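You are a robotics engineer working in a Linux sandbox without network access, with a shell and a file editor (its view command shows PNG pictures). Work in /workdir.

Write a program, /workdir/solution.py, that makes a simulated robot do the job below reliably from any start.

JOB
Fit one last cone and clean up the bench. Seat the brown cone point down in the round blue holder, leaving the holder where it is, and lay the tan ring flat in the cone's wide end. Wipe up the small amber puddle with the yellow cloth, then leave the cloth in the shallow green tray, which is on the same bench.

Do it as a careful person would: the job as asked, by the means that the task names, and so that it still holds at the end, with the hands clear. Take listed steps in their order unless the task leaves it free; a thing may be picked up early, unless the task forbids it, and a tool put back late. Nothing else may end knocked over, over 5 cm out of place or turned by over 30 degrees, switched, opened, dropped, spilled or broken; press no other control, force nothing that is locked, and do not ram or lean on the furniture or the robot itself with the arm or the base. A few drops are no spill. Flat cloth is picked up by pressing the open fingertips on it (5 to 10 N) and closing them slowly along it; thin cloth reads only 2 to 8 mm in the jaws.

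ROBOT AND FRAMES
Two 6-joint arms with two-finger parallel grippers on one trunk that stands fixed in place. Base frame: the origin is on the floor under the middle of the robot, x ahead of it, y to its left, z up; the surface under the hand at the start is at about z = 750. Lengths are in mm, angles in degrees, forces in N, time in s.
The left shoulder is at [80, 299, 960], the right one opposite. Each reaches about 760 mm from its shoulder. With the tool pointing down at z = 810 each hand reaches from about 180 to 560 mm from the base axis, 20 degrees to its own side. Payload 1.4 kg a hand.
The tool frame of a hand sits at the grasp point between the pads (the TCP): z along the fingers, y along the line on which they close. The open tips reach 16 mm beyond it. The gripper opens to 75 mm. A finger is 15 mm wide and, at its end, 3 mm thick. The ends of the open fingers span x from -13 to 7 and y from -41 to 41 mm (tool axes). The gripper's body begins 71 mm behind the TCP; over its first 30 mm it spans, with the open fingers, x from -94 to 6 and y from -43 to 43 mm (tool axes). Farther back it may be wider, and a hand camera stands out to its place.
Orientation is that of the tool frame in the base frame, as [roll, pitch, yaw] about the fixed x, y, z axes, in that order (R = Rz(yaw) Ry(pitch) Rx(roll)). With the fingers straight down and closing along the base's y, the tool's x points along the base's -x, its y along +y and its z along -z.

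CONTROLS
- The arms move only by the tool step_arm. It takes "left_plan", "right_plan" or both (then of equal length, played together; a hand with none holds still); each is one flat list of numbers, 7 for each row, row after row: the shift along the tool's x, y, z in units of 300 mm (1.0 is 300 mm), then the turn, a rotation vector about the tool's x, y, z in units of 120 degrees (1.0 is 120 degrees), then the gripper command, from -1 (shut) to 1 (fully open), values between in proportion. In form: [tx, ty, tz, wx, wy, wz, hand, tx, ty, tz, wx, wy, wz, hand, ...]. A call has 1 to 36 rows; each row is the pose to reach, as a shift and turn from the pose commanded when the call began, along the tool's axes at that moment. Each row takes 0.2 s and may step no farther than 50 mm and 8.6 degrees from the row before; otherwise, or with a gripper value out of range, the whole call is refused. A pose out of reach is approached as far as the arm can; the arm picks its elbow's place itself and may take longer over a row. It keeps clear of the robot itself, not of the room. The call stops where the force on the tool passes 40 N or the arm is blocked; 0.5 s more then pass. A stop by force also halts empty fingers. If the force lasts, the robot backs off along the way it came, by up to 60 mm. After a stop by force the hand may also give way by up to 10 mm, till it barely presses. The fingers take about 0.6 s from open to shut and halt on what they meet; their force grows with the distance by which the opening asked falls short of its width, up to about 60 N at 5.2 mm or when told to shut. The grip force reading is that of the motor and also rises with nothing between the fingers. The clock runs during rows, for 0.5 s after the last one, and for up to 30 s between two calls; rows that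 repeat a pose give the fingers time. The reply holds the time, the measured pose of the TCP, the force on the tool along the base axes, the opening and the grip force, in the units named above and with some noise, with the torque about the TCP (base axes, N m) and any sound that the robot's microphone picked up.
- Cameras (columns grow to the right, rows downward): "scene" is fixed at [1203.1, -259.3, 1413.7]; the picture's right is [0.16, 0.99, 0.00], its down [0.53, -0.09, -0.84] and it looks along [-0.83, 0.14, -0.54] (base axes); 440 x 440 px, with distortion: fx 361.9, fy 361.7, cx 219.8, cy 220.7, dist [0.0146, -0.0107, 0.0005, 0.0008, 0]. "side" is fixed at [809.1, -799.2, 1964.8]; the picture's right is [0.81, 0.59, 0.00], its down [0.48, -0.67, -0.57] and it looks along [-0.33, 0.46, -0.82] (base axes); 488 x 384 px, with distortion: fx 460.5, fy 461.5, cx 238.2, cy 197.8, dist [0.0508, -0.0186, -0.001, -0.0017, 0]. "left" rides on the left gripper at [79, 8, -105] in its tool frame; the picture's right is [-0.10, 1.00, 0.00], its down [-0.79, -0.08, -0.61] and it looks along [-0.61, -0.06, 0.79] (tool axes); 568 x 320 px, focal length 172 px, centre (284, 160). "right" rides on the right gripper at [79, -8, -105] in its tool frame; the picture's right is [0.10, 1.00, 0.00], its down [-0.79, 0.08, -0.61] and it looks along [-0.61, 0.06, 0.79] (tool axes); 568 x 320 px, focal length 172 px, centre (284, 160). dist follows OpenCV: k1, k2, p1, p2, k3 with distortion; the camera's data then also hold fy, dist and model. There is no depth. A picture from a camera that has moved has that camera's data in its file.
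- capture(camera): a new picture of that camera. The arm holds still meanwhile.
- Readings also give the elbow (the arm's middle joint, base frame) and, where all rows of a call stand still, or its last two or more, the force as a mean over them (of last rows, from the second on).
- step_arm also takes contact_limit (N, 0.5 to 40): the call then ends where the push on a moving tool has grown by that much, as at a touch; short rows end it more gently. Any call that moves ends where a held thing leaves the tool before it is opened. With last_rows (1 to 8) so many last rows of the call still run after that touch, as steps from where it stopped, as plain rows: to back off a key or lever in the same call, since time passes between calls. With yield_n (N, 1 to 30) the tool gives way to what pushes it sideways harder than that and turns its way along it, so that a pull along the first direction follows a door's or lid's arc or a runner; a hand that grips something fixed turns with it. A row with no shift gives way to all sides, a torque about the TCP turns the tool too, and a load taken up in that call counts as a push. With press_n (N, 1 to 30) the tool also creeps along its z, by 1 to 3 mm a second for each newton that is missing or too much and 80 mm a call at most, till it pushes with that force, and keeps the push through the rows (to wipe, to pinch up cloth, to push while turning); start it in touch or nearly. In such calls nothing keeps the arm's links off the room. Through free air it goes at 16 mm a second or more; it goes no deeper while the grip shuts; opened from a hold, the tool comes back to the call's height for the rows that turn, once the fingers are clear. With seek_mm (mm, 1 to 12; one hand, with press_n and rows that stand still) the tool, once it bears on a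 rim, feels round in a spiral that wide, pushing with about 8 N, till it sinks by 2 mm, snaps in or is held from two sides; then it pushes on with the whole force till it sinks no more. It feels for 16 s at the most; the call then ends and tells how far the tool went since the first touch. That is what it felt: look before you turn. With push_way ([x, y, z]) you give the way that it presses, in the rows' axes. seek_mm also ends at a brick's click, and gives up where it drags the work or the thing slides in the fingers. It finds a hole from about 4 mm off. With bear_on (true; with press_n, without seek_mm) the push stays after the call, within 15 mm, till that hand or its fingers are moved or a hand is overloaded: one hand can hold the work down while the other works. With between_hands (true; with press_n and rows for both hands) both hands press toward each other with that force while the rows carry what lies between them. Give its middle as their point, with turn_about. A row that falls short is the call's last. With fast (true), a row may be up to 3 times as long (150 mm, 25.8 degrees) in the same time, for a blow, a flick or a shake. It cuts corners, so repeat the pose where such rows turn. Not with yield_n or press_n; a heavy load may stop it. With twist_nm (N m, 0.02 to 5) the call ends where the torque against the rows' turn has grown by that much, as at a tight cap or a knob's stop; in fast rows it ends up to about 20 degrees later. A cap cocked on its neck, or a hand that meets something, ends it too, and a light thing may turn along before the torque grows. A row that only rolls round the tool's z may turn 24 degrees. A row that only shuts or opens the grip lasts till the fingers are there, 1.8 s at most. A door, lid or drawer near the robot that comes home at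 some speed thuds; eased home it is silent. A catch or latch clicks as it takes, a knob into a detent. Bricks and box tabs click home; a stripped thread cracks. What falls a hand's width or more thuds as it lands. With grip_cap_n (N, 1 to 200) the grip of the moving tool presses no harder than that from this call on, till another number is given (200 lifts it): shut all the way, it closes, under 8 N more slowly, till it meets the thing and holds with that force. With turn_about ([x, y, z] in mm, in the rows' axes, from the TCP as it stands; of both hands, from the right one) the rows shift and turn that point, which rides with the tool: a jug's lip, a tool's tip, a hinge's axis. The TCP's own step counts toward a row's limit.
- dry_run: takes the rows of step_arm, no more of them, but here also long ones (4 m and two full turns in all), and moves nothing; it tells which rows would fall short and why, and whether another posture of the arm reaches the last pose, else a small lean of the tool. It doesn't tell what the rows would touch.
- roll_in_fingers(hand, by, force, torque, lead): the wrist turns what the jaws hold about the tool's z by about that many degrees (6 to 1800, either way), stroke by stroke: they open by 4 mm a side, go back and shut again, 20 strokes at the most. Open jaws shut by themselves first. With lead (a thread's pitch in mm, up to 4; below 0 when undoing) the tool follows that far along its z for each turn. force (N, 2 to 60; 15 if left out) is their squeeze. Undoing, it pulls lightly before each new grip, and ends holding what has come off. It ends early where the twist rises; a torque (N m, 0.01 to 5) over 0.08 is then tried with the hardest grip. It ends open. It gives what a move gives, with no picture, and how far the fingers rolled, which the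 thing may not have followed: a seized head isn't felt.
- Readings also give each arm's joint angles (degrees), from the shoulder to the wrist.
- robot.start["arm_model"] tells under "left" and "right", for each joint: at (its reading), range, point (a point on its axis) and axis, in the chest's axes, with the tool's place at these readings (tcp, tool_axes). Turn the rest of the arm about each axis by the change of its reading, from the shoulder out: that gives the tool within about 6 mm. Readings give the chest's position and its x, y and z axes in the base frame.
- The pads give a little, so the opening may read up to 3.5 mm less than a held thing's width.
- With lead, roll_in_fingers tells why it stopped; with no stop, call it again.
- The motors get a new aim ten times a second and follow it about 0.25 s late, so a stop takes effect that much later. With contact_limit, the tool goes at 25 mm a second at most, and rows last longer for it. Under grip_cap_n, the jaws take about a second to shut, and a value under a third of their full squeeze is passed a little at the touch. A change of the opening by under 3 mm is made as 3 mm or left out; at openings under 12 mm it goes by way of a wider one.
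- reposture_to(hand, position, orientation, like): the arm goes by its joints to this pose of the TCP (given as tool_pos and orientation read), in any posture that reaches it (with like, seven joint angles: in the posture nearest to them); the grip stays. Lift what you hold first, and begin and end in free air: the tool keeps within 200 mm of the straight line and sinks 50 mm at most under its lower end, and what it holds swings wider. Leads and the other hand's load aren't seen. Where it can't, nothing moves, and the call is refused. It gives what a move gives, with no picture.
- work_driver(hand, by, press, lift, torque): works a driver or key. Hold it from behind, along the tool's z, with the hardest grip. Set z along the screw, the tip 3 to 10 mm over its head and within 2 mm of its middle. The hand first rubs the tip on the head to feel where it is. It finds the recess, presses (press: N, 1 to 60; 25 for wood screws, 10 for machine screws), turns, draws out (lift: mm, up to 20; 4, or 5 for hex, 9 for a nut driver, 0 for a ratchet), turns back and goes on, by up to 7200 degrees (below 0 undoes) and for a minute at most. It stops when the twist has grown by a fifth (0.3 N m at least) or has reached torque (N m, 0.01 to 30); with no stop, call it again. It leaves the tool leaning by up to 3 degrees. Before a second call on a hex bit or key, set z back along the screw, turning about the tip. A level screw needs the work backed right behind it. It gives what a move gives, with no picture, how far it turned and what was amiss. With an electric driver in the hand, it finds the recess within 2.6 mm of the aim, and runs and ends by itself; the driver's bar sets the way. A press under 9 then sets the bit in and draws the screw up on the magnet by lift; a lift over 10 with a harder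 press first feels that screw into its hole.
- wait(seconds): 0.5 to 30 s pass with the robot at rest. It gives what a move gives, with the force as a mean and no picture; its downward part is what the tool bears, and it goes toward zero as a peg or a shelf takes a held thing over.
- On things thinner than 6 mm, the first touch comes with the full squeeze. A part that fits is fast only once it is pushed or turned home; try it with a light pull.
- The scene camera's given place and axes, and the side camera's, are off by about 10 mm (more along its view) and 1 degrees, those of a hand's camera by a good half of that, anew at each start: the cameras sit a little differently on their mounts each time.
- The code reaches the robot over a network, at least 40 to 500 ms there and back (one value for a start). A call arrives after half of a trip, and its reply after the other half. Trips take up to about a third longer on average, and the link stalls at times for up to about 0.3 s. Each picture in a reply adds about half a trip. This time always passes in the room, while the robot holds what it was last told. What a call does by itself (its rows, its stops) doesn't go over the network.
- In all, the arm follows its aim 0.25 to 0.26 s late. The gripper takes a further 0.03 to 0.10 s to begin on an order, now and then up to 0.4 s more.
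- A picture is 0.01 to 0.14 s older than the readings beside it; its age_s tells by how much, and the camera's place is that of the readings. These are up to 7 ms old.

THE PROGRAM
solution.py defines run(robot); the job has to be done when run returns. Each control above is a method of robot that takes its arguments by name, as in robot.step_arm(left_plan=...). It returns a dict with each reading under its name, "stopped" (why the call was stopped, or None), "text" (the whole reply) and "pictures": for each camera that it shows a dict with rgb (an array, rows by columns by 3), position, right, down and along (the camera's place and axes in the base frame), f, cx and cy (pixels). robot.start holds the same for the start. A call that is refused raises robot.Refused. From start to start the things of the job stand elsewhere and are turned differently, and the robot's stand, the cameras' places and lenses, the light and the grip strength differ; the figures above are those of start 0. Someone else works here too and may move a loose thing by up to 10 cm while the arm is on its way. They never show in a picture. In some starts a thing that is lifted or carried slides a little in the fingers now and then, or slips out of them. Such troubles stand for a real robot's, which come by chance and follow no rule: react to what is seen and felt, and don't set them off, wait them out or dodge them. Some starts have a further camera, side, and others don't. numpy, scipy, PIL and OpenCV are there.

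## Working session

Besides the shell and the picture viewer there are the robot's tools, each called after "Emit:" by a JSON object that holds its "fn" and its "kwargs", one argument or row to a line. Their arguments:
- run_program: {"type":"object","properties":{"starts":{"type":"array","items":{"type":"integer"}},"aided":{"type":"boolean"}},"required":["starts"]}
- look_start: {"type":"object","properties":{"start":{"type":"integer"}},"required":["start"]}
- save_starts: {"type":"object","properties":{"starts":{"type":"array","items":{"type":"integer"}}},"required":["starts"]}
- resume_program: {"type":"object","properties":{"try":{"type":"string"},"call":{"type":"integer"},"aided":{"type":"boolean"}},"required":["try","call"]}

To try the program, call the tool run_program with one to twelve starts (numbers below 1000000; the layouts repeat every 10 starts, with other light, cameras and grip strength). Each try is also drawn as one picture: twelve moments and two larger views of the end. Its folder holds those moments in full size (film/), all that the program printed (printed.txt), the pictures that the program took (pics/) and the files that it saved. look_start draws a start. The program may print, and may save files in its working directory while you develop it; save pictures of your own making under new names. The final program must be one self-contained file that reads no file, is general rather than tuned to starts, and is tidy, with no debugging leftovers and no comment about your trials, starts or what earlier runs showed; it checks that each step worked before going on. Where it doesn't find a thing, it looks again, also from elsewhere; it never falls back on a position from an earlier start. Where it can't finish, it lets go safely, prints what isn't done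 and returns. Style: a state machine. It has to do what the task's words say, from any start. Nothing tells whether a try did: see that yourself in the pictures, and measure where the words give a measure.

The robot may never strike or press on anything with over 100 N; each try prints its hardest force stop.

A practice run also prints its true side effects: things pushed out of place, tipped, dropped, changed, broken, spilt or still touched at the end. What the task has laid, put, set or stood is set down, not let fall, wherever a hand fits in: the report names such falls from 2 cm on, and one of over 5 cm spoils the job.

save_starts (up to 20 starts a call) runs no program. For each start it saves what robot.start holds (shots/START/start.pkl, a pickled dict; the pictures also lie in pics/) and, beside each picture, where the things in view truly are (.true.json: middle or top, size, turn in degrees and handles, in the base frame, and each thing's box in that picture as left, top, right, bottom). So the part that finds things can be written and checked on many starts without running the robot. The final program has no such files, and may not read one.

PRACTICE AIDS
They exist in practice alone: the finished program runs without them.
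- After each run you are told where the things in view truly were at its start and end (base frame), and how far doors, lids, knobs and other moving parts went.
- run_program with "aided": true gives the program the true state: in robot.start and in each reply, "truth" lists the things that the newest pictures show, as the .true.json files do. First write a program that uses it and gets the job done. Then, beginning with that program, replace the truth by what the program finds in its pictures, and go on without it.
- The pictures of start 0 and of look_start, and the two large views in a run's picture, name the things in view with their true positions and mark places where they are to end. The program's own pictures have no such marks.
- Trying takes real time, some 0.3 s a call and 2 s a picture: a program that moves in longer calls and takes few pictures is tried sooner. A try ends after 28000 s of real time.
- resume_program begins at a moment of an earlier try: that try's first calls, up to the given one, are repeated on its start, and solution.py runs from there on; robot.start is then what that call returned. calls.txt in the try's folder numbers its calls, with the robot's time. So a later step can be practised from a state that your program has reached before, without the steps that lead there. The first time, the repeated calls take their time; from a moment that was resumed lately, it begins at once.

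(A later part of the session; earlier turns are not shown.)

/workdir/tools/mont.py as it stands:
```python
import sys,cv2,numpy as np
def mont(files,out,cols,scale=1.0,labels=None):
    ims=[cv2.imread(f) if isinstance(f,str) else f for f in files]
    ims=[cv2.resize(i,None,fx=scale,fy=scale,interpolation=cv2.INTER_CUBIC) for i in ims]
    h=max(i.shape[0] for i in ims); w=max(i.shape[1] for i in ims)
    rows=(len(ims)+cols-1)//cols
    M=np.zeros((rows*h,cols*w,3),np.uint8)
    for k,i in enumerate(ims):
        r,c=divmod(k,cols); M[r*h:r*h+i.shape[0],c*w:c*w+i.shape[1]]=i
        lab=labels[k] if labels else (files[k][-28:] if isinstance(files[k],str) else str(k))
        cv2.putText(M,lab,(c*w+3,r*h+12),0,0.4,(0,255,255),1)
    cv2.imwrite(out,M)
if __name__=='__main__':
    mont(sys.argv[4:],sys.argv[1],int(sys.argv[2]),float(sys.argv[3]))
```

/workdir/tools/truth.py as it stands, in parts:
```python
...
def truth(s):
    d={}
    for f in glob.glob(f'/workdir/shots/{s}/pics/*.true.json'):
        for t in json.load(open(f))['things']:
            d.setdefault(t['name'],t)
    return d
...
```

View /workdir/view/a.png

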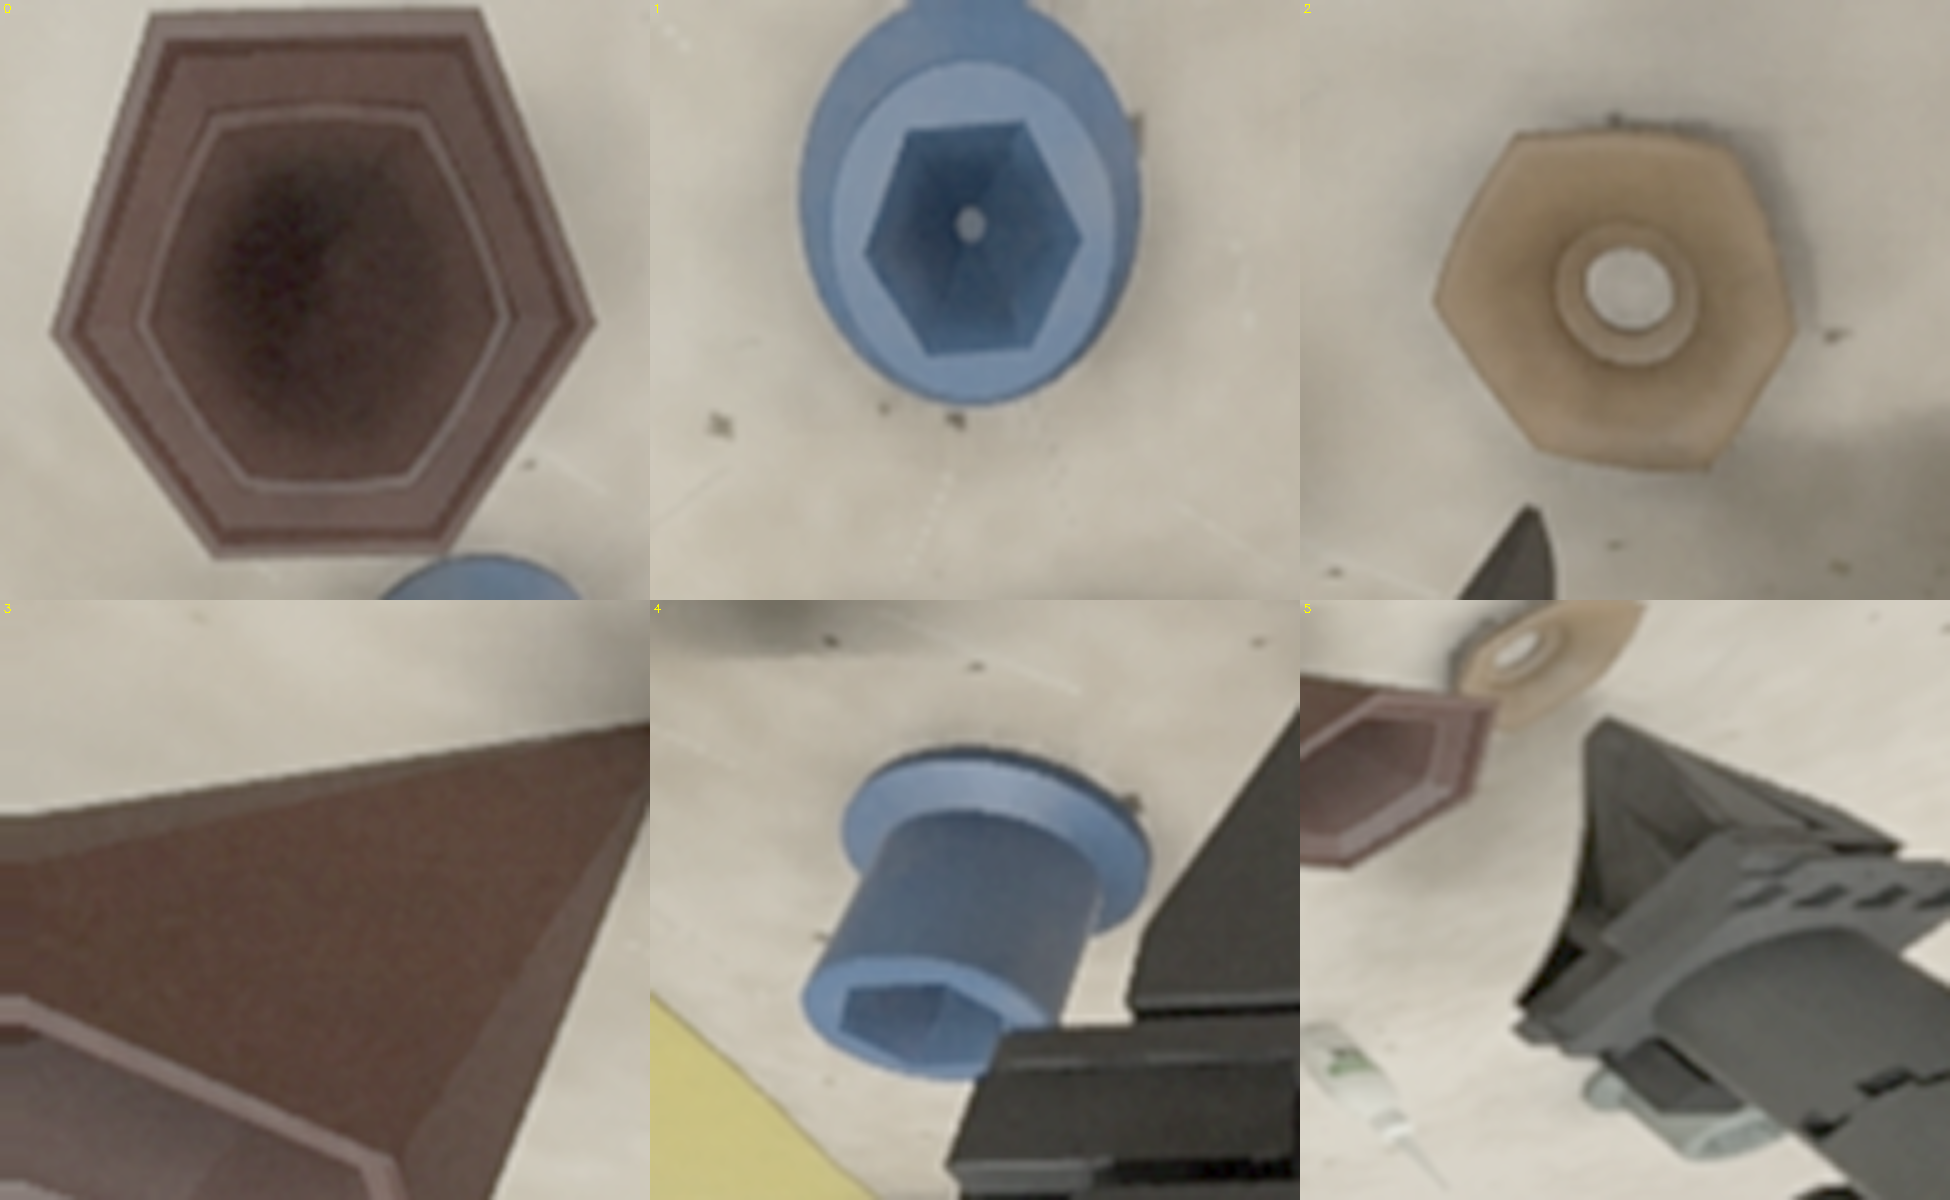

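View /workdir/view/b.png

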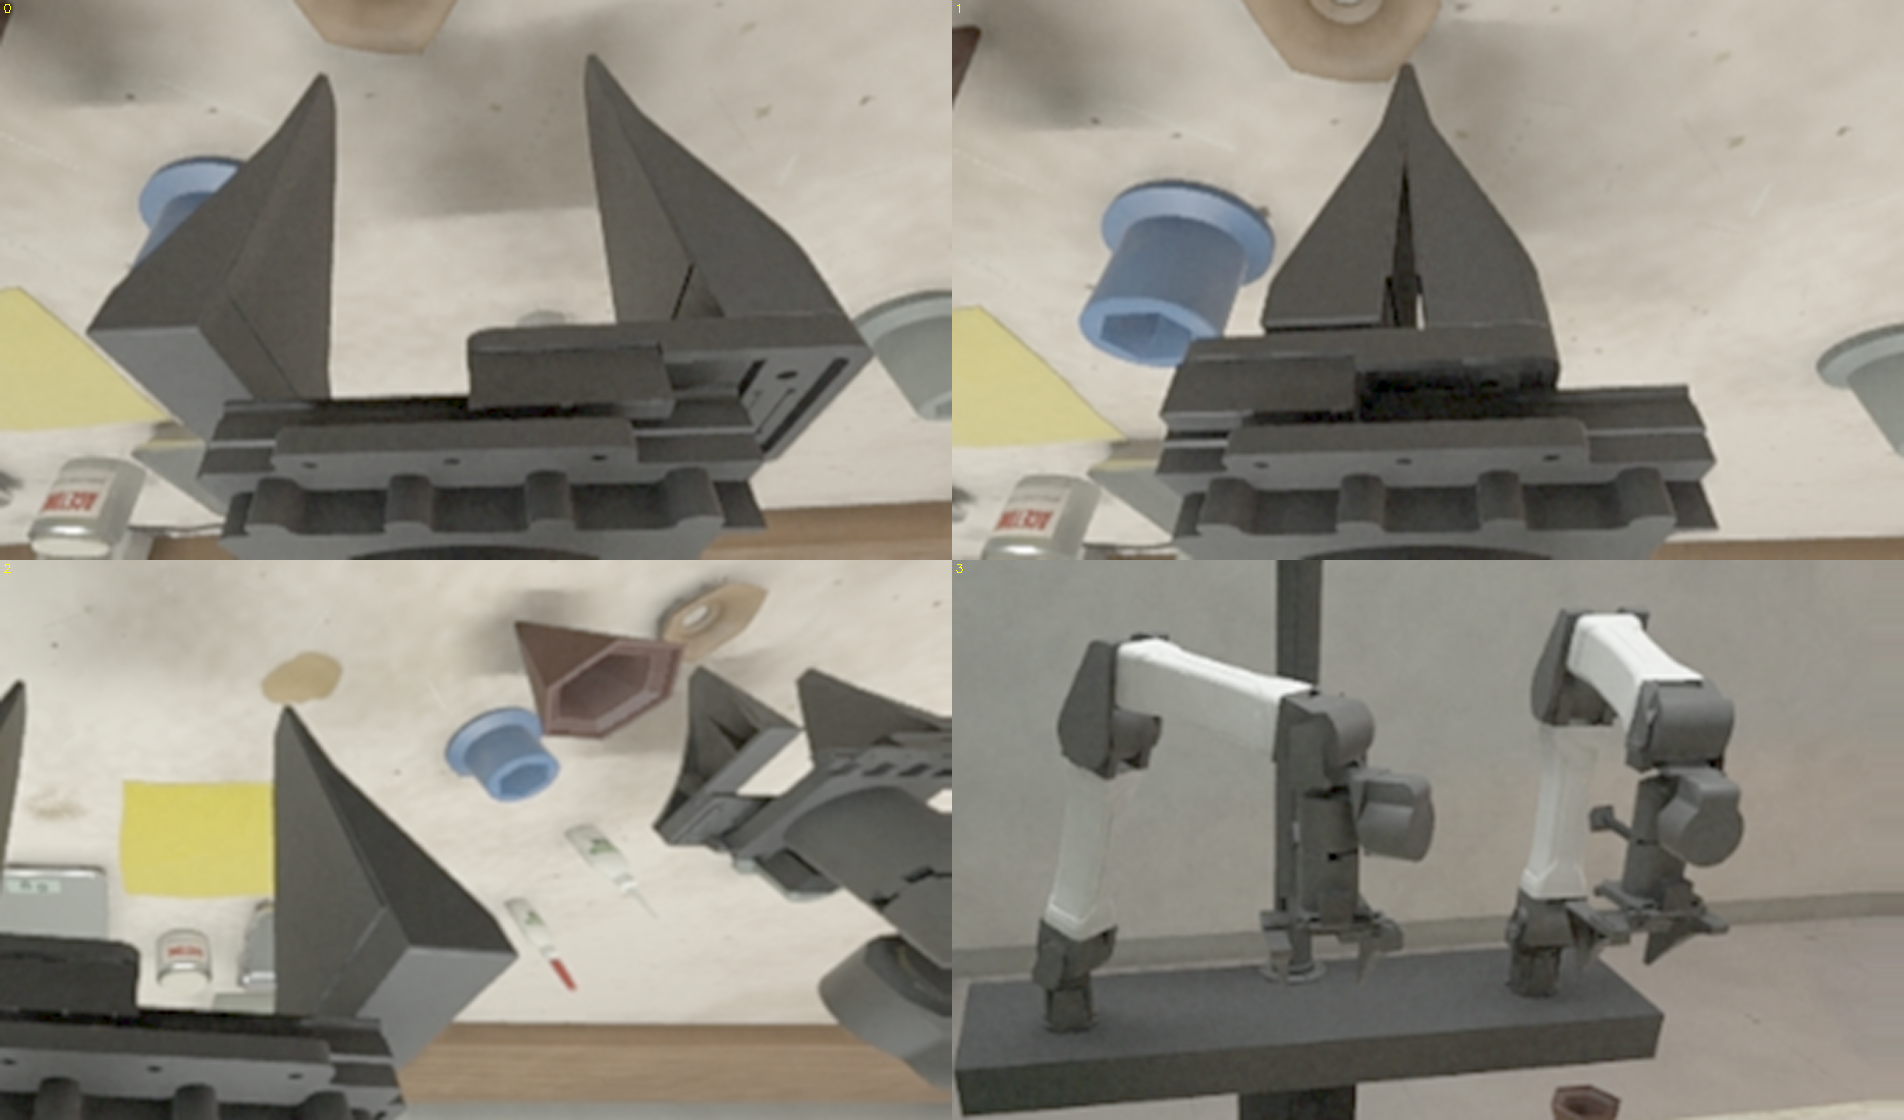

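```bash
cd /workdir; cat > tools/kin.py <<'E'
import numpy as np, pickle
from scipy.spatial.transform import Rotation as Rot
from scipy.optimize import least_squares
np.set_printoptions(precision=2, suppress=True, linewidth=200)
def down(yaw=0., pitch=0., roll=0.):
    R = Rot.from_euler('z', yaw, degrees=True).as_matrix() @ np.diag([-1., 1., -1.])
    return R @ Rot.from_euler('y', pitch, degrees=True).as_matrix() @ Rot.from_euler('x', roll, degrees=True).as_matrix()
class Kin:
    def __init__(s, st, h):
        m=st['arm_model'][h]; s.at=np.array(m['at']); s.rng=np.array(m['range']); s.pt=np.array(m['point'])+st['chest position']; s.ax=np.array(m['axis'])
        s.tcp=np.array(m['tcp'])+st['chest position']; s.R=np.array(m['tool_axes']).T; s.J=[0,1,3,4,5,6]
    def fk(s,q):
        R=np.eye(3); t=np.zeros(3)
        for j in s.J:
            Rj=Rot.from_rotvec(s.ax[j]*(q[j]-s.at[j]),degrees=True).as_matrix()
            t=t+R@(s.pt[j]-Rj@s.pt[j]); R=R@Rj
        return R@s.tcp+t, R@s.R
    def ik(s,p,R,q0=None):
        q=(s.at if q0 is None else q0).copy()
        def f(x):
            q[s.J]=x; pp,RR=s.fk(q)
            return np.r_[pp-p,3*Rot.from_matrix(RR@R.T).as_rotvec(degrees=True)]
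        r=least_squares(f,q[s.J],bounds=(s.rng[s.J,0],s.rng[s.J,1])); q[s.J]=r.x
        return q,np.linalg.norm(r.fun)
if __name__=='__main__':
    st=pickle.load(open('shots/0/start.pkl','rb'))
    K=Kin(st,'left')
    for tag,r in pickle.load(open('runs/002_start0/log.pkl','rb')):
        if tag=='move':
            p,R=K.fk(r['left_joint angles']); print(p-r['left_tool_pos'],Rot.from_matrix(R@Rot.from_euler('xyz',r['left_orientation'],degrees=True).as_matrix().T).as_rotvec(degrees=True))
    for z in (762,800,850,900,950,1000):
      out=[]
      for pitch in (-30,-15,0,10,20,30,40,50):
        ok=[r for r in range(100,800,10) if K.ik(np.array([60+r,300,z]),down(0,-pitch))[1]<.5]
        out.append((pitch,min(ok),max(ok)) if ok else (pitch,None))
      print(z,out)
    print(down(0,-20))
E
python3 tools/kin.py
```

```text
[ 0.24 -0.09 -0.33] [0.02 0.01 0.01]
[-0.35 -0.03 -0.24] [ 0.05  0.1  -0.09]
[-0.09 -0.12 -0.57] [-0.02  0.03  0.11]
[ 0.18 -0.09 -0.25] [0.03 0.   0.01]
[-0.27  0.34 -0.35] [-0.01  0.1   0.01]
[-0.09  0.3  -0.23] [0.02 0.1  0.11]
[ 0.2  -0.13 -0.04] [-0.01 -0.05  0.01]
[-0.1  -0.05 -0.07] [-0.08  0.    0.  ]
[-0.12  0.1  -0.12] [-0.01  0.08  0.01]
[ 0.01  0.06 -0.3 ] [0.01 0.01 0.  ]
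762 [(-30, 100, 350), (-15, 100, 420), (0, 100, 490), (10, 100, 530), (20, 140, 570), (30, 180, 610), (40, 230, 650), (50, 260, 690)]
800 [(-30, 100, 340), (-15, 100, 420), (0, 100, 480), (10, 100, 520), (20, 100, 570), (30, 150, 610), (40, 210, 650), (50, 260, 690)]
850 [(-30, 100, 310), (-15, 100, 400), (0, 100, 470), (10, 100, 510), (20, 100, 560), (30, 100, 600), (40, 120, 640), (50, 210, 680)]
900 [(-30, 100, 260), (-15, 100, 360), (0, 100, 450), (10, 100, 500), (20, 100, 540), (30, 100, 590), (40, 100, 630), (50, 140, 670)]
950 [(-30, 100, 170), (-15, 100, 300), (0, 100, 410), (10, 100, 470), (20, 100, 520), (30, 100, 560), (40, 100, 610), (50, 100, 660)]
1000 [(-30, None), (-15, None), (0, 100, 350), (10, 100, 430), (20, 100, 490), (30, 100, 540), (40, 100, 590), (50, 100, 630)]
[[-0.94  0.    0.34]
 [ 0.    1.    0.  ]
 [-0.34  0.   -0.94]]
```

```bash
cd /workdir; cat > tools/cols.py <<'E'
import sys,cv2,json,numpy as np,pickle
sys.path.insert(0,'tools')
from mont import mont
def feats(rgb):
    L=np.log(cv2.GaussianBlur(rgb.astype(np.float32),(0,0),0.7)+6)
    lum=L.mean(2); a=L[...,0]-L[...,1]; b=L[...,1]-L[...,2]
    sel=(lum>np.percentile(lum,55))&(np.abs(a)<.25)&(np.abs(b)<.3)
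    return lum-np.median(lum[sel]),a-np.median(a[sel]),b-np.median(b[sel])
ims=[]
for s in [0,4,5,6,8,9]:
  st=pickle.load(open(f'shots/{s}/start.pkl','rb'))
  for cam in ['scene','left']:
    l,a,b=feats(st['pictures'][cam]['rgb'])
    v=np.dstack([128+b*400,128+a*400,160+l*80]).clip(0,255).astype(np.uint8)
    ims.append(np.hstack([cv2.cvtColor(v[...,k],cv2.COLOR_GRAY2BGR)[-320:,:440] for k in (1,0)]))
mont(ims,'view/a.png',2,1)
E
python3 tools/cols.py
```

```text
(no output)
```

View /workdir/view/a.png

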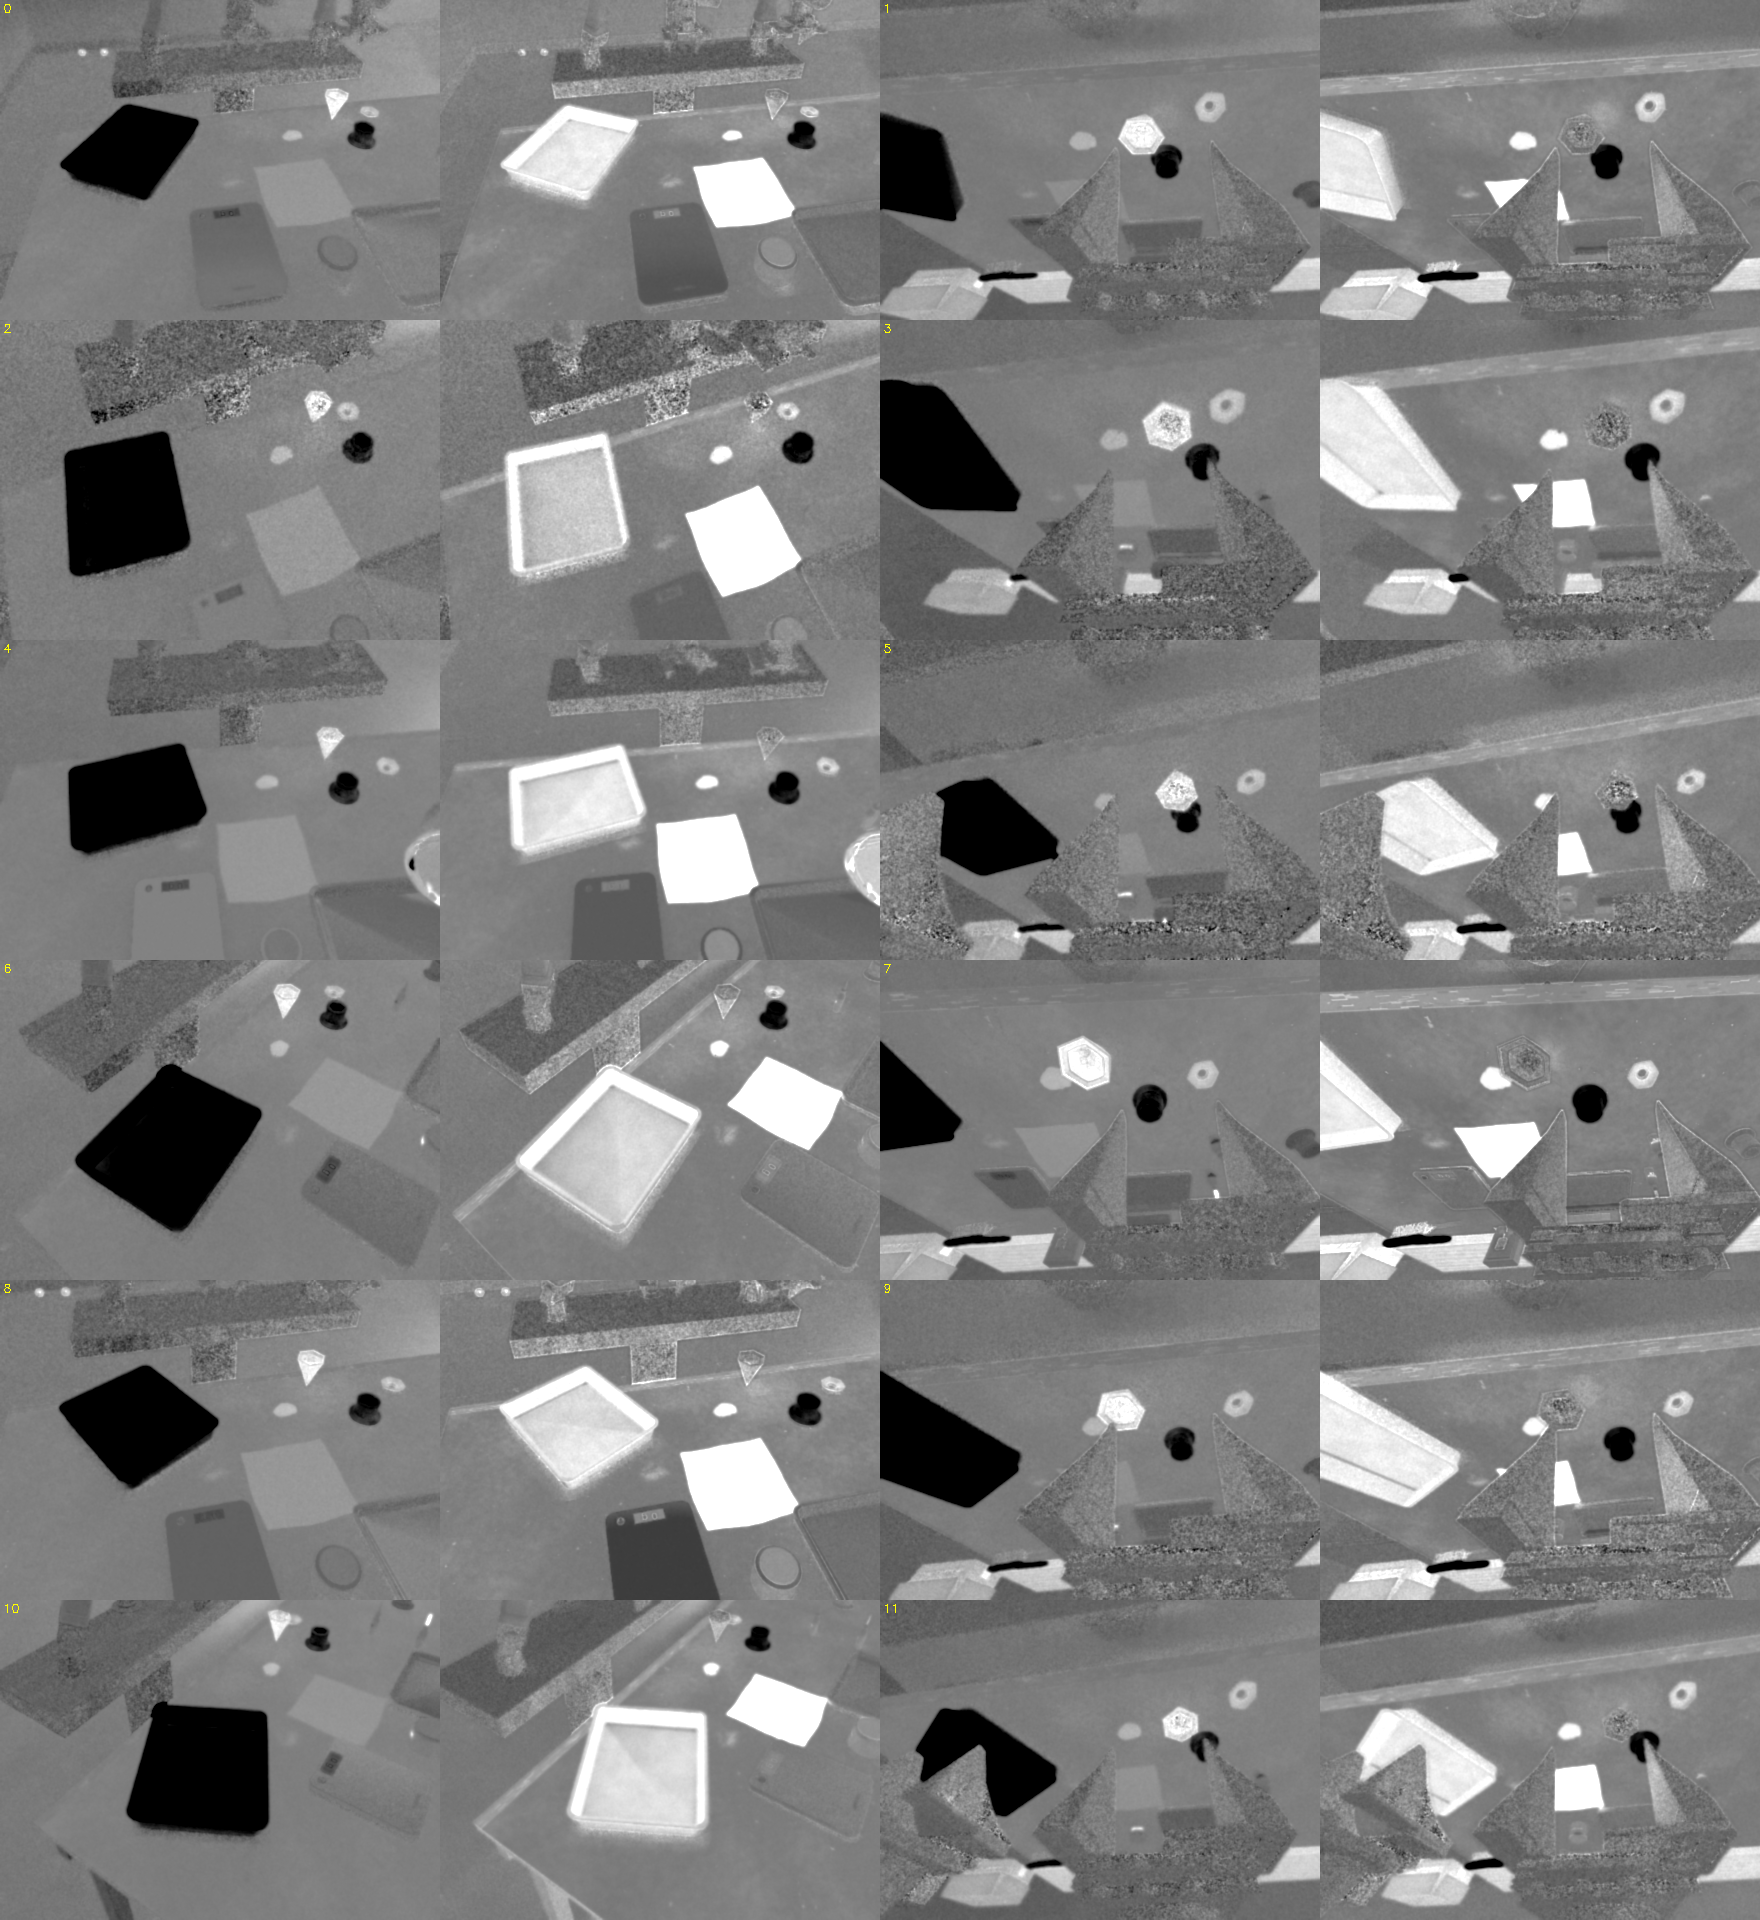

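```bash
cd /workdir; cat > src/base0.py <<'E'
import numpy as np, pickle, time, os
from scipy.spatial.transform import Rotation as Rot
np.set_printoptions(precision=2, suppress=True, linewidth=200)
def rpy(o): return Rot.from_euler('xyz', o, degrees=True).as_matrix()
def down(yaw=0., pitch=0., roll=0.):
    R = Rot.from_euler('z', yaw, degrees=True).as_matrix() @ np.diag([-1., 1., -1.])
    return R @ Rot.from_euler('y', pitch, degrees=True).as_matrix() @ Rot.from_euler('x', roll, degrees=True).as_matrix()
class Dev:
    def __init__(s, robot):
        s.robot = robot; s.last = robot.start; s.grip = {'left': 1., 'right': 1.}; s.log = []
        s.truth = {}; s.cmd = {}
        s.note(robot.start, 'start')
        s.cmd = {h: s.pose(h) for h in s.grip}
    def note(s, r, tag):
        s.last = {**s.last, **r}
        for t in r.get('truth', []) or []: s.truth[t['name']] = t
        s.log.append((tag, {**s.last, 'cmd': dict(s.cmd), 'truthall': dict(s.truth)}))
        return r
    def pose(s, h): return np.array(s.last[h + '_tool_pos']), rpy(s.last[h + '_orientation'])
    def move(s, h, p=None, R=None, grip=None, step=30., astep=7., hold=0, **kw):
        p0, R0 = s.cmd[h]
        p = p0 if p is None else np.array(p, float); R = R0 if R is None else R
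        d = R0.T @ (p - p0); w = Rot.from_matrix(R0.T @ R).as_rotvec(degrees=True)
        s.cmd[h] = (p, R)
        if grip is not None: s.grip[h] = grip
        n = int(max(1, np.ceil(np.linalg.norm(d) / step), np.ceil(np.linalg.norm(w) / astep)))
        n = min(n, 36 - hold)
        rows = []
        for k in list(range(1, n + 1)) + [n] * hold:
            rows += list(d * k / n / 300) + list(w * k / n / 120) + [s.grip[h]]
        t0 = time.time()
        r = s.robot.step_arm(**{h + '_plan': [float(x) for x in rows]}, **kw)
        s.note(r, 'move')
        pm, Rm = s.pose(h)
        print(f"t={r['t']:.1f} {h} pos", pm, 'err', pm - p, Rot.from_matrix(Rm @ R.T).as_rotvec(degrees=True), 'F', np.array(r[h + '_ft_force']), 'w', r[h + '_gripper_width'], r[h + '_gripper_force'], 'stop', r['stopped'], f'{time.time()-t0:.1f}s')
        return r
    def cap(s, c):
        r = s.robot.capture(camera=c); s.note(r, 'cap'); return r
    def save(s, name='log.pkl'):
        pickle.dump(s.log, open(name, 'wb'))
E
cat > src/exp2.py <<'E'
def run(robot):
    D = Dev(robot)
    c = np.array(D.truth['brown cone']['centre']); h = np.array(D.truth['cone holder']['centre']); g = np.array(D.truth['tan ring']['centre'])
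    cl = np.array(D.truth['yellow wiping cloth']['centre']); tr = np.array(D.truth['green packing tray']['centre'])
    def look(a, p, R, grip=None):
        D.move(a, p, R, grip=grip, hold=4 if grip is not None else 1); D.cap(a)
    D.move('right', [280, -250, 1000], down())
    m = (c + h + g) / 3
    look('left', [m[0], m[1], 950], down())
    look('left', [m[0], m[1], 950], down(), -1)
    look('left', [m[0], m[1], 950], down(), 0)
    look('left', [m[0], m[1], 950], down(), 1)
    look('left', [m[0], m[1], 930], down(35))
    look('left', [m[0], m[1], 930], down(-35))
    look('left', [m[0] + 60, m[1], 930], down(0, -15))
    look('left', [c[0], c[1] + 30, 910], down(0, 0, 20))
    look('left', [c[0], c[1] - 30, 910], down(0, 0, -20))
    look('left', [c[0], c[1], 890], down(-15))
    look('left', [c[0] + 30, c[1], 890], down(-15))
    look('left', [h[0] + 20, h[1], 890], down(-5))
    look('left', [h[0] - 20, h[1], 900], down(20))
    look('left', [g[0], g[1], 900], down(0))
    look('left', [g[0] + 10, g[1] + 20, 850], down(0))
    look('left', [g[0], g[1] + 10, 805], down(0))
    look('left', [g[0], g[1] + 10, 950], down(0))
    look('left', [250, 400, 1000], down(0))
    look('right', [380, 0, 950], down(40, -15))
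    look('right', [380, 0, 950], down(40, -15), -1)
    look('right', [380, 0, 950], down(40, -15), 1)
    look('right', [500, -50, 900], down(30, -30))
    look('right', [520, -80, 830], down(25, -30))
    look('right', [tr[0], tr[1], 950], down(0))
    D.cap('scene')
    D.save()
E
cat src/base0.py src/exp2.py > solution.py
```

```text
(no output)
```

Emit:
{"fn": "run_program", "kwargs": {
  "starts": [0,1,2,3,4,5,6,7,8,9],
  "aided": true
}}

```text
start 0: the program ran to its end; ended at 48 s after 50 calls; force stops 0; side effects: none; picture: runs/003_start0/film.png
truly, at the start (base frame, mm): brown cone middle [334.0, 251.0, 799.0], turned -32.0 degrees; blue cone holder top [450.0, 290.0, 755.0], turned -90.0 degrees; tan ring middle [324.0, 383.0, 758.0], turned 141.0 degrees; yellow wiping cloth middle [608.0, 50.0, 751.0], its own corners [[503.0, 148.0, 751.0], [507.0, -49.0, 751.0], [706.0, -45.0, 751.0], [701.0, 152.0, 752.0]], 100% lying open; green packing tray middle [404.0, -357.0, 775.0], turned 60.0 degrees; cone holder middle [450.0, 290.0, 776.0], turned -90.0 degrees; glue bottle middle [570.0, 450.0, 804.0], turned -80.0 degrees
truly, at the end (base frame, mm): brown cone middle [334.0, 251.0, 799.0], turned -32.0 degrees; blue cone holder top [450.0, 290.0, 755.0], turned -90.0 degrees; tan ring middle [324.0, 383.0, 758.0], turned 141.0 degrees; yellow wiping cloth middle [608.0, 50.0, 751.0], its own corners [[503.0, 148.0, 751.0], [507.0, -49.0, 751.0], [706.0, -45.0, 751.0], [701.0, 152.0, 752.0]], 100% lying open; green packing tray middle [404.0, -357.0, 775.0], turned 60.0 degrees; cone holder middle [450.0, 290.0, 776.0], turned -90.0 degrees; bench scale tare button middle [664.0, -205.0, 769.0], slid to -0.0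 (shut 0.0, open 2.0); glue bottle middle [570.0, 450.0, 804.0], turned -80.0 degrees; bench scale middle [750.0, -150.0, 759.0], turned -90.0 degrees
truly, parts that move: bench scale tare button slides from 0 (shut) to 2 (open) mm: -0 at the start, -0 to -0 on the way, -0 at the end
.8 951.9] err [-2.63 -2.2   1.9 ] [0.1 0.  0.2] F [-1.8 -0.6 -0.9] w 75.0 0.0 stop None 2.5s
t=11.6 left pos [369.5 306.7 930. ] err [ 0.17 -1.3   0.  ] [-0.03  0.22 -0.6 ] F [2.6 0.2 0. ] w 75.0 0.1 stop None 1.8s
t=14.7 left pos [370.1 309.1 927.4] err [ 0.77  1.1  -2.6 ] [-0.04  0.64  0.7 ] F [ 3.9  0.6 -0.5] w 75.0 0.1 stop None 2.6s
t=16.8 left pos [429.5 306.4 931. ] err [ 0.17 -1.6   1.  ] [-0.1   0.   -0.53] F [-1.3 -0.4 -0.9] w 75.0 0.1 stop None 2.0s
t=18.4 left pos [336.5 280.4 908.9] err [ 2.5 -0.6 -1.1] [0.2 0.1 0.1] F [ 6.8 -0.4  0.6] w 75.0 0.1 stop None 1.7s
t=20.5 left pos [333.8 221.5 910.2] err [-0.2  0.5  0.2] [-0.4  0.  -0.2] F [-5.9  3.4 -1.4] w 75.0 0.0 stop None 1.9s
t=22.2 left pos [334.8 250.5 888.3] err [ 0.8 -0.5 -1.7] [0.23 0.46 0.1 ] F [ 3.8 -0.3  0.7] w 75.0 0.0 stop None 2.3s
t=23.2 left pos [361.7 251.3 890.6] err [-2.3  0.3  0.6] [ 0.06 -0.53  0.1 ] F [-5.6  0.1 -0.7] w 75.0 0.0 stop None 1.1s
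t=24.9 left pos [468.4 289.3 893.2] err [-1.6 -0.7  3.2] [ 0.04 -0.61 -0.5 ] F [-12.2   0.1  -2. ] w 75.0 0.0 stop None 1.5s
t=26.6 left pos [429.2 288.2 895.7] err [-0.8 -1.8 -4.3] [-0.05  0.73 -0.5 ] F [ 5.1 -1.5 -0.2] w 75.0 0.0 stop None 1.7s
t=28.4 left pos [324.  382.4 897.7] err [ 0.  -0.6 -2.3] [-0.1  0.5  0.2] F [6.3 0.4 1.1] w 75.0 0.0 stop None 2.5s
t=29.7 left pos [336.4 402.8 852.7] err [ 2.4 -0.2  2.7] [ 0.3 -0.6  0.2] F [ 0.8 -2.2  2.3] w 75.0 0.0 stop None 1.7s
t=31.0 left pos [326.  395.8 808.2] err [2.  2.8 3.2] [ 0.3 -0.6  0. ] F [1.2 1.2 1.6] w 75.0 0.1 stop None 1.4s
t=32.9 left pos [320.3 392.9 945.9] err [-3.7 -0.1 -4.1] [-0.1  0.9  0. ] F [-0.6  0.  -2.1] w 75.0 0.0 stop None 1.8s
t=34.3 left pos [251.8 400.5 999.8] err [ 1.8  0.5 -0.2] [0.2 0.1 0.2] F [ 2.9 -0.3  0.7] w 75.0 0.0 stop None 1.5s
t=37.2 right pos [378.3  -1.5 952.9] err [-1.7 -1.5  2.9] [ 0.08  0.2  -0.45] F [-4.6 -4.2 -2.6] w 75.0 0.0 stop None 3.6s
t=39.3 right pos [379.2  -1.8 953. ] err [-0.8 -1.8  3. ] [ 0.15  0.12 -0.25] F [-1.9 -0.7 -0.6] w 0.0 43.6 stop None 2.0s
t=41.3 right pos [379.8  -1.2 953.1] err [-0.2 -1.2  3.1] [ 0.28 -0.03 -0.25] F [-0.1  0.6 -0.4] w 74.8 0.1 stop None 1.9s
t=43.2 right pos [500.1 -49.7 907.1] err [0.1 0.3 7.1] [ 0.2  -0.69 -0.3 ] F [-1.6 -0.4  1.6] w 74.8 0.0 stop None 2.1s
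t=44.7 right pos [521.  -76.8 837.6] err [1.  3.2 7.6] [ 0.13 -0.49  0.35] F [0.7 1.  1.7] w 74.8 0.0 stop None 2.0s
t=47.8 right pos [ 403.2 -355.2  949. ] err [-0.8  1.8 -1. ] [ 0.2 -0.2 -0.3] F [-2.5  1.2 -1.7] w 74.8 0.0 stop None 3.2s

start 1: the program ran to its end; ended at 50 s after 50 calls; force stops 0; side effects: none; picture: runs/003_start1/film.png
truly, at the start (base frame, mm): brown cone middle [351.0, 191.0, 799.0], turned 154.0 degrees; blue cone holder top [500.0, 240.0, 755.0], turned -90.0 degrees; tan ring middle [448.0, 342.0, 758.0], turned -174.0 degrees; yellow wiping cloth middle [658.0, 0.0, 751.0], its own corners [[553.0, 98.0, 751.0], [557.0, -99.0, 751.0], [756.0, -95.0, 751.0], [751.0, 102.0, 752.0]], 100% lying open; green packing tray middle [413.0, -237.0, 775.0], turned 0.0 degrees; cone holder middle [500.0, 240.0, 776.0], turned -90.0 degrees; glue bottle middle [620.0, 400.0, 804.0], turned -80.0 degrees
truly, at the end (base frame, mm): brown cone middle [351.0, 191.0, 799.0], turned 154.0 degrees; blue cone holder top [500.0, 240.0, 755.0], turned -90.0 degrees; tan ring middle [448.0, 342.0, 758.0], turned -174.0 degrees; yellow wiping cloth middle [658.0, 0.0, 751.0], its own corners [[553.0, 98.0, 751.0], [557.0, -99.0, 751.0], [756.0, -95.0, 751.0], [751.0, 102.0, 752.0]], 100% lying open; green packing tray middle [413.0, -237.0, 775.0], turned 0.0 degrees; bench scale tare button middle [714.0, -255.0, 769.0], slid to -0.0 (shut 0.0, open 2.0); cone holder middle [500.0, 240.0, 776.0], turned -90.0 degrees; bench scale middle [800.0, -200.0, 759.0], turned -90.0 degrees; glue bottle middle [620.0, 400.0, 804.0], turned -80.0 degrees
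truly, parts that move: bench scale tare button slides from 0 (shut) to 2 (open) mm: -0 at the start, -0 to -0 on the way, -0 at the end
 err [-0.4  -0.67  1.2 ] [ 0.1 -0.5  0.1] F [-0.1 -0.2 -0.1] w 75.0 0.0 stop None 2.5s
t=11.9 left pos [432.1 256.6 927.2] err [-0.9  -1.07 -2.8 ] [ 0.15  0.83 -0.7 ] F [ 5.9 -0.7  0.5] w 75.0 0.1 stop None 1.7s
t=15.0 left pos [433.3 258.8 926.9] err [ 0.3   1.13 -3.1 ] [0.15 0.39 0.4 ] F [ 3.8 -1.6  0.7] w 75.0 0.0 stop None 3.0s
t=17.1 left pos [494.5 256.8 929.4] err [ 1.5  -0.87 -0.6 ] [-0.29  0.   -0.48] F [ 3.4 -1.4  1.2] w 75.0 0.2 stop None 1.9s
t=19.1 left pos [352.5 220.1 908.1] err [ 1.5 -0.9 -1.9] [0.4 0.8 0.2] F [ 3.7 -0.6  0.7] w 75.0 0.1 stop None 1.9s
t=21.2 left pos [350.6 161.  910.5] err [-0.4  0.   0.5] [-0.7 -0.4 -0.2] F [-3.6  2.8 -1. ] w 75.0 0.1 stop None 2.2s
t=22.9 left pos [351.  190.8 887.9] err [ 0.  -0.2 -2.1] [0.44 0.09 0.2 ] F [ 3.2 -2.5 -0.5] w 75.0 0.1 stop None 2.3s
t=24.1 left pos [380.2 190.3 891.1] err [-0.8 -0.7  1.1] [-0.06 -0.61  0.2 ] F [-5.4  0.9  0. ] w 75.0 0.0 stop None 1.4s
t=25.8 left pos [531.1 233.7 894.8] err [11.1 -6.3  4.8] [-0.46 -4.88 -0.7 ] F [-11.4   0.9  -3.2] w 75.0 0.0 stop None 2.0s
t=27.6 left pos [472.5 237.2 894.6] err [-7.5 -2.8 -5.4] [ 0.01  0.85 -0.7 ] F [ 9.  -1.5  1.8] w 75.0 0.1 stop None 1.4s
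t=29.3 left pos [442.2 338.6 894.4] err [-5.8 -3.4 -5.6] [ 0.   0.6 -0.4] F [4.7 0.1 0. ] w 75.0 0.0 stop None 1.4s
t=30.6 left pos [454.9 358.8 855.2] err [-3.1 -3.2  5.2] [ 0.2 -1.  -0.4] F [0.9 0.6 2.2] w 75.0 0.1 stop None 1.2s
t=31.9 left pos [445.3 352.9 810.9] err [-2.7  0.9  5.9] [ 0.19 -1.   -0.6 ] F [1.  0.  1.4] w 75.0 0.1 stop None 1.1s
t=33.9 left pos [441.5 352.3 945.4] err [-6.5  0.3 -4.6] [ 0.1  0.3 -0.6] F [-2.9  0.1 -3.6] w 75.0 0.0 stop None 2.0s
t=36.2 left pos [244.9 400.6 998.1] err [-5.1  0.6 -1.9] [ 0.4 -0.2 -0.5] F [3.2 0.5 1.4] w 75.0 0.1 stop None 3.2s
t=39.1 right pos [378.5  -2.7 955.3] err [-1.5 -2.7  5.3] [ 0.14 -0.02 -0.47] F [-4.4 -4.2 -1.6] w 75.0 0.0 stop None 3.1s
t=41.2 right pos [378.5  -2.4 955.1] err [-1.5 -2.4  5.1] [ 0.21  0.05 -0.45] F [-1.3 -2.1 -0.9] w 0.0 46.3 stop None 2.0s
t=43.4 right pos [379.1  -1.8 955. ] err [-0.9 -1.8  5. ] [ 0.34 -0.11 -0.45] F [-1.  -1.7 -0.3] w 74.8 0.1 stop None 1.9s
t=45.3 right pos [500.1 -50.3 907.4] err [ 0.1 -0.3  7.4] [ 0.08 -0.65 -0.15] F [1.8 2.  1.3] w 74.8 0.0 stop None 1.9s
t=46.8 right pos [521.8 -78.4 837.8] err [1.8 1.6 7.8] [ 0.14 -0.71  0.4 ] F [ 0.9 -0.1  0.7] w 74.8 0.0 stop None 1.5s
t=49.4 right pos [ 410.7 -238.3  944.3] err [-2.3 -1.3 -5.7] [-0.5  1.1  0.5] F [-3.6 -0.5 -2.2] w 74.8 0.1 stop None 2.8s

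start 2: the program ran to its end; ended at 47 s after 50 calls; force stops 0; side effects: none; picture: runs/003_start2/film.png
truly, at the start (base frame, mm): brown cone middle [354.0, 215.0, 799.0], turned 0.0 degrees; blue cone holder top [450.0, 290.0, 755.0], turned -90.0 degrees; tan ring middle [354.0, 403.0, 758.0], turned 1.0 degrees; yellow wiping cloth middle [608.0, 50.0, 751.0], its own corners [[503.0, 148.0, 751.0], [507.0, -49.0, 751.0], [706.0, -45.0, 751.0], [701.0, 152.0, 752.0]], 100% lying open; green packing tray middle [406.0, -289.0, 775.0], turned 99.0 degrees; cone holder middle [450.0, 290.0, 776.0], turned -90.0 degrees; glue bottle middle [570.0, 450.0, 804.0], turned -80.0 degrees
truly, at the end (base frame, mm): brown cone middle [354.0, 215.0, 799.0], turned 0.0 degrees; blue cone holder top [450.0, 290.0, 755.0], turned -90.0 degrees; tan ring middle [354.0, 403.0, 758.0], turned 1.0 degrees; yellow wiping cloth middle [608.0, 50.0, 751.0], its own corners [[503.0, 148.0, 751.0], [507.0, -49.0, 751.0], [706.0, -45.0, 751.0], [701.0, 152.0, 752.0]], 100% lying open; green packing tray middle [406.0, -289.0, 775.0], turned 99.0 degrees; cone holder middle [450.0, 290.0, 776.0], turned -90.0 degrees; bench scale tare button middle [664.0, -205.0, 769.0], slid to -0.0 (shut 0.0, open 2.0); glue bottle middle [570.0, 450.0, 804.0], turned -80.0 degrees; bench scale middle [750.0, -150.0, 759.0], turned -90.0 degrees
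truly, parts that move: bench scale tare button slides from 0 (shut) to 2 (open) mm: -0 at the start, -0 to -0 on the way, -0 at the end
.5 303.3 950.4] err [-1.5   0.63  0.4 ] [ 0.2 -0.1  0.1] F [-0.8 -0.3  0.5] w 75.2 0.1 stop None 1.9s
t=11.4 left pos [385.7 302.4 927.5] err [-0.3  -0.27 -2.5 ] [ 0.02  0.5  -0.4 ] F [4.7 0.2 0. ] w 75.2 0.1 stop None 2.1s
t=14.5 left pos [386.2 304.  927.6] err [ 0.2   1.33 -2.4 ] [0.06 0.44 0.4 ] F [ 3.2 -0.1 -0.4] w 75.2 0.0 stop None 3.5s
t=16.5 left pos [445.1 301.7 930.8] err [-0.9  -0.97  0.8 ] [-0.19  0.2  -0.65] F [ 0.8 -0.3  0.1] w 75.2 0.1 stop None 2.0s
t=18.2 left pos [357.4 246.7 907.5] err [ 3.4  1.7 -2.5] [ 0.5 -0.  -0. ] F [ 3.8 -0.3  0.5] w 75.2 0.1 stop None 1.6s
t=20.2 left pos [353.1 184.5 911.8] err [-0.9 -0.5  1.8] [-0.4 -0.3 -0. ] F [-2.3  1.1  0.1] w 75.2 0.0 stop None 1.9s
t=21.9 left pos [354.3 214.7 888.4] err [ 0.3 -0.3 -1.6] [0.54 0.48 0.2 ] F [ 3.3 -2.1  0.3] w 75.2 0.0 stop None 1.5s
t=23.0 left pos [383.1 215.3 893. ] err [-0.9  0.3  3. ] [ 0.26 -0.59  0.3 ] F [-4.2  1.1  0.3] w 75.2 0.1 stop None 1.2s
t=24.6 left pos [469.4 290.2 893.3] err [-0.6  0.2  3.3] [ 0.25 -0.62  0.  ] F [-6.9  0.4 -1.2] w 75.2 0.0 stop None 1.5s
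t=26.3 left pos [429.9 290.3 897. ] err [-0.1  0.3 -3. ] [ 0.08  0.67 -0.6 ] F [4.3 0.1 0.6] w 75.2 0.0 stop None 1.5s
t=28.1 left pos [354.4 403.9 897.9] err [ 0.4  0.9 -2.1] [0.2 0.4 0.3] F [4.3 1.3 0.6] w 75.2 0.1 stop None 2.2s
t=29.4 left pos [365.  423.9 854.4] err [1.  0.9 4.4] [ 0.6 -0.6  0.2] F [-2.8 -1.7  1.4] w 75.2 0.1 stop None 1.3s
t=30.6 left pos [355.4 416.8 810.1] err [1.4 3.8 5.1] [ 0.6 -0.7  0.1] F [0.6 0.7 1.3] w 75.2 0.0 stop None 1.1s
t=32.5 left pos [351.6 414.5 945.1] err [-2.4  1.5 -4.9] [-0.   1.   0.1] F [-0.9  1.1 -1.7] w 75.2 0.0 stop None 1.7s
t=34.2 left pos [252.6 401.  999.7] err [ 2.6  1.  -0.3] [ 0.5 -0.1  0.2] F [ 2.7 -0.3  1.8] w 75.2 0.1 stop None 1.6s
t=37.0 right pos [378.1  -1.2 952.5] err [-1.9 -1.2  2.5] [ 0.29  0.11 -0.32] F [-4.7 -3.9 -1. ] w 75.2 0.0 stop None 2.8s
t=39.1 right pos [379.6  -0.3 952.2] err [-0.4 -0.3  2.2] [ 0.2  -0.09 -0.17] F [ 1.3 -0.1 -0.1] w 0.0 38.5 stop None 1.7s
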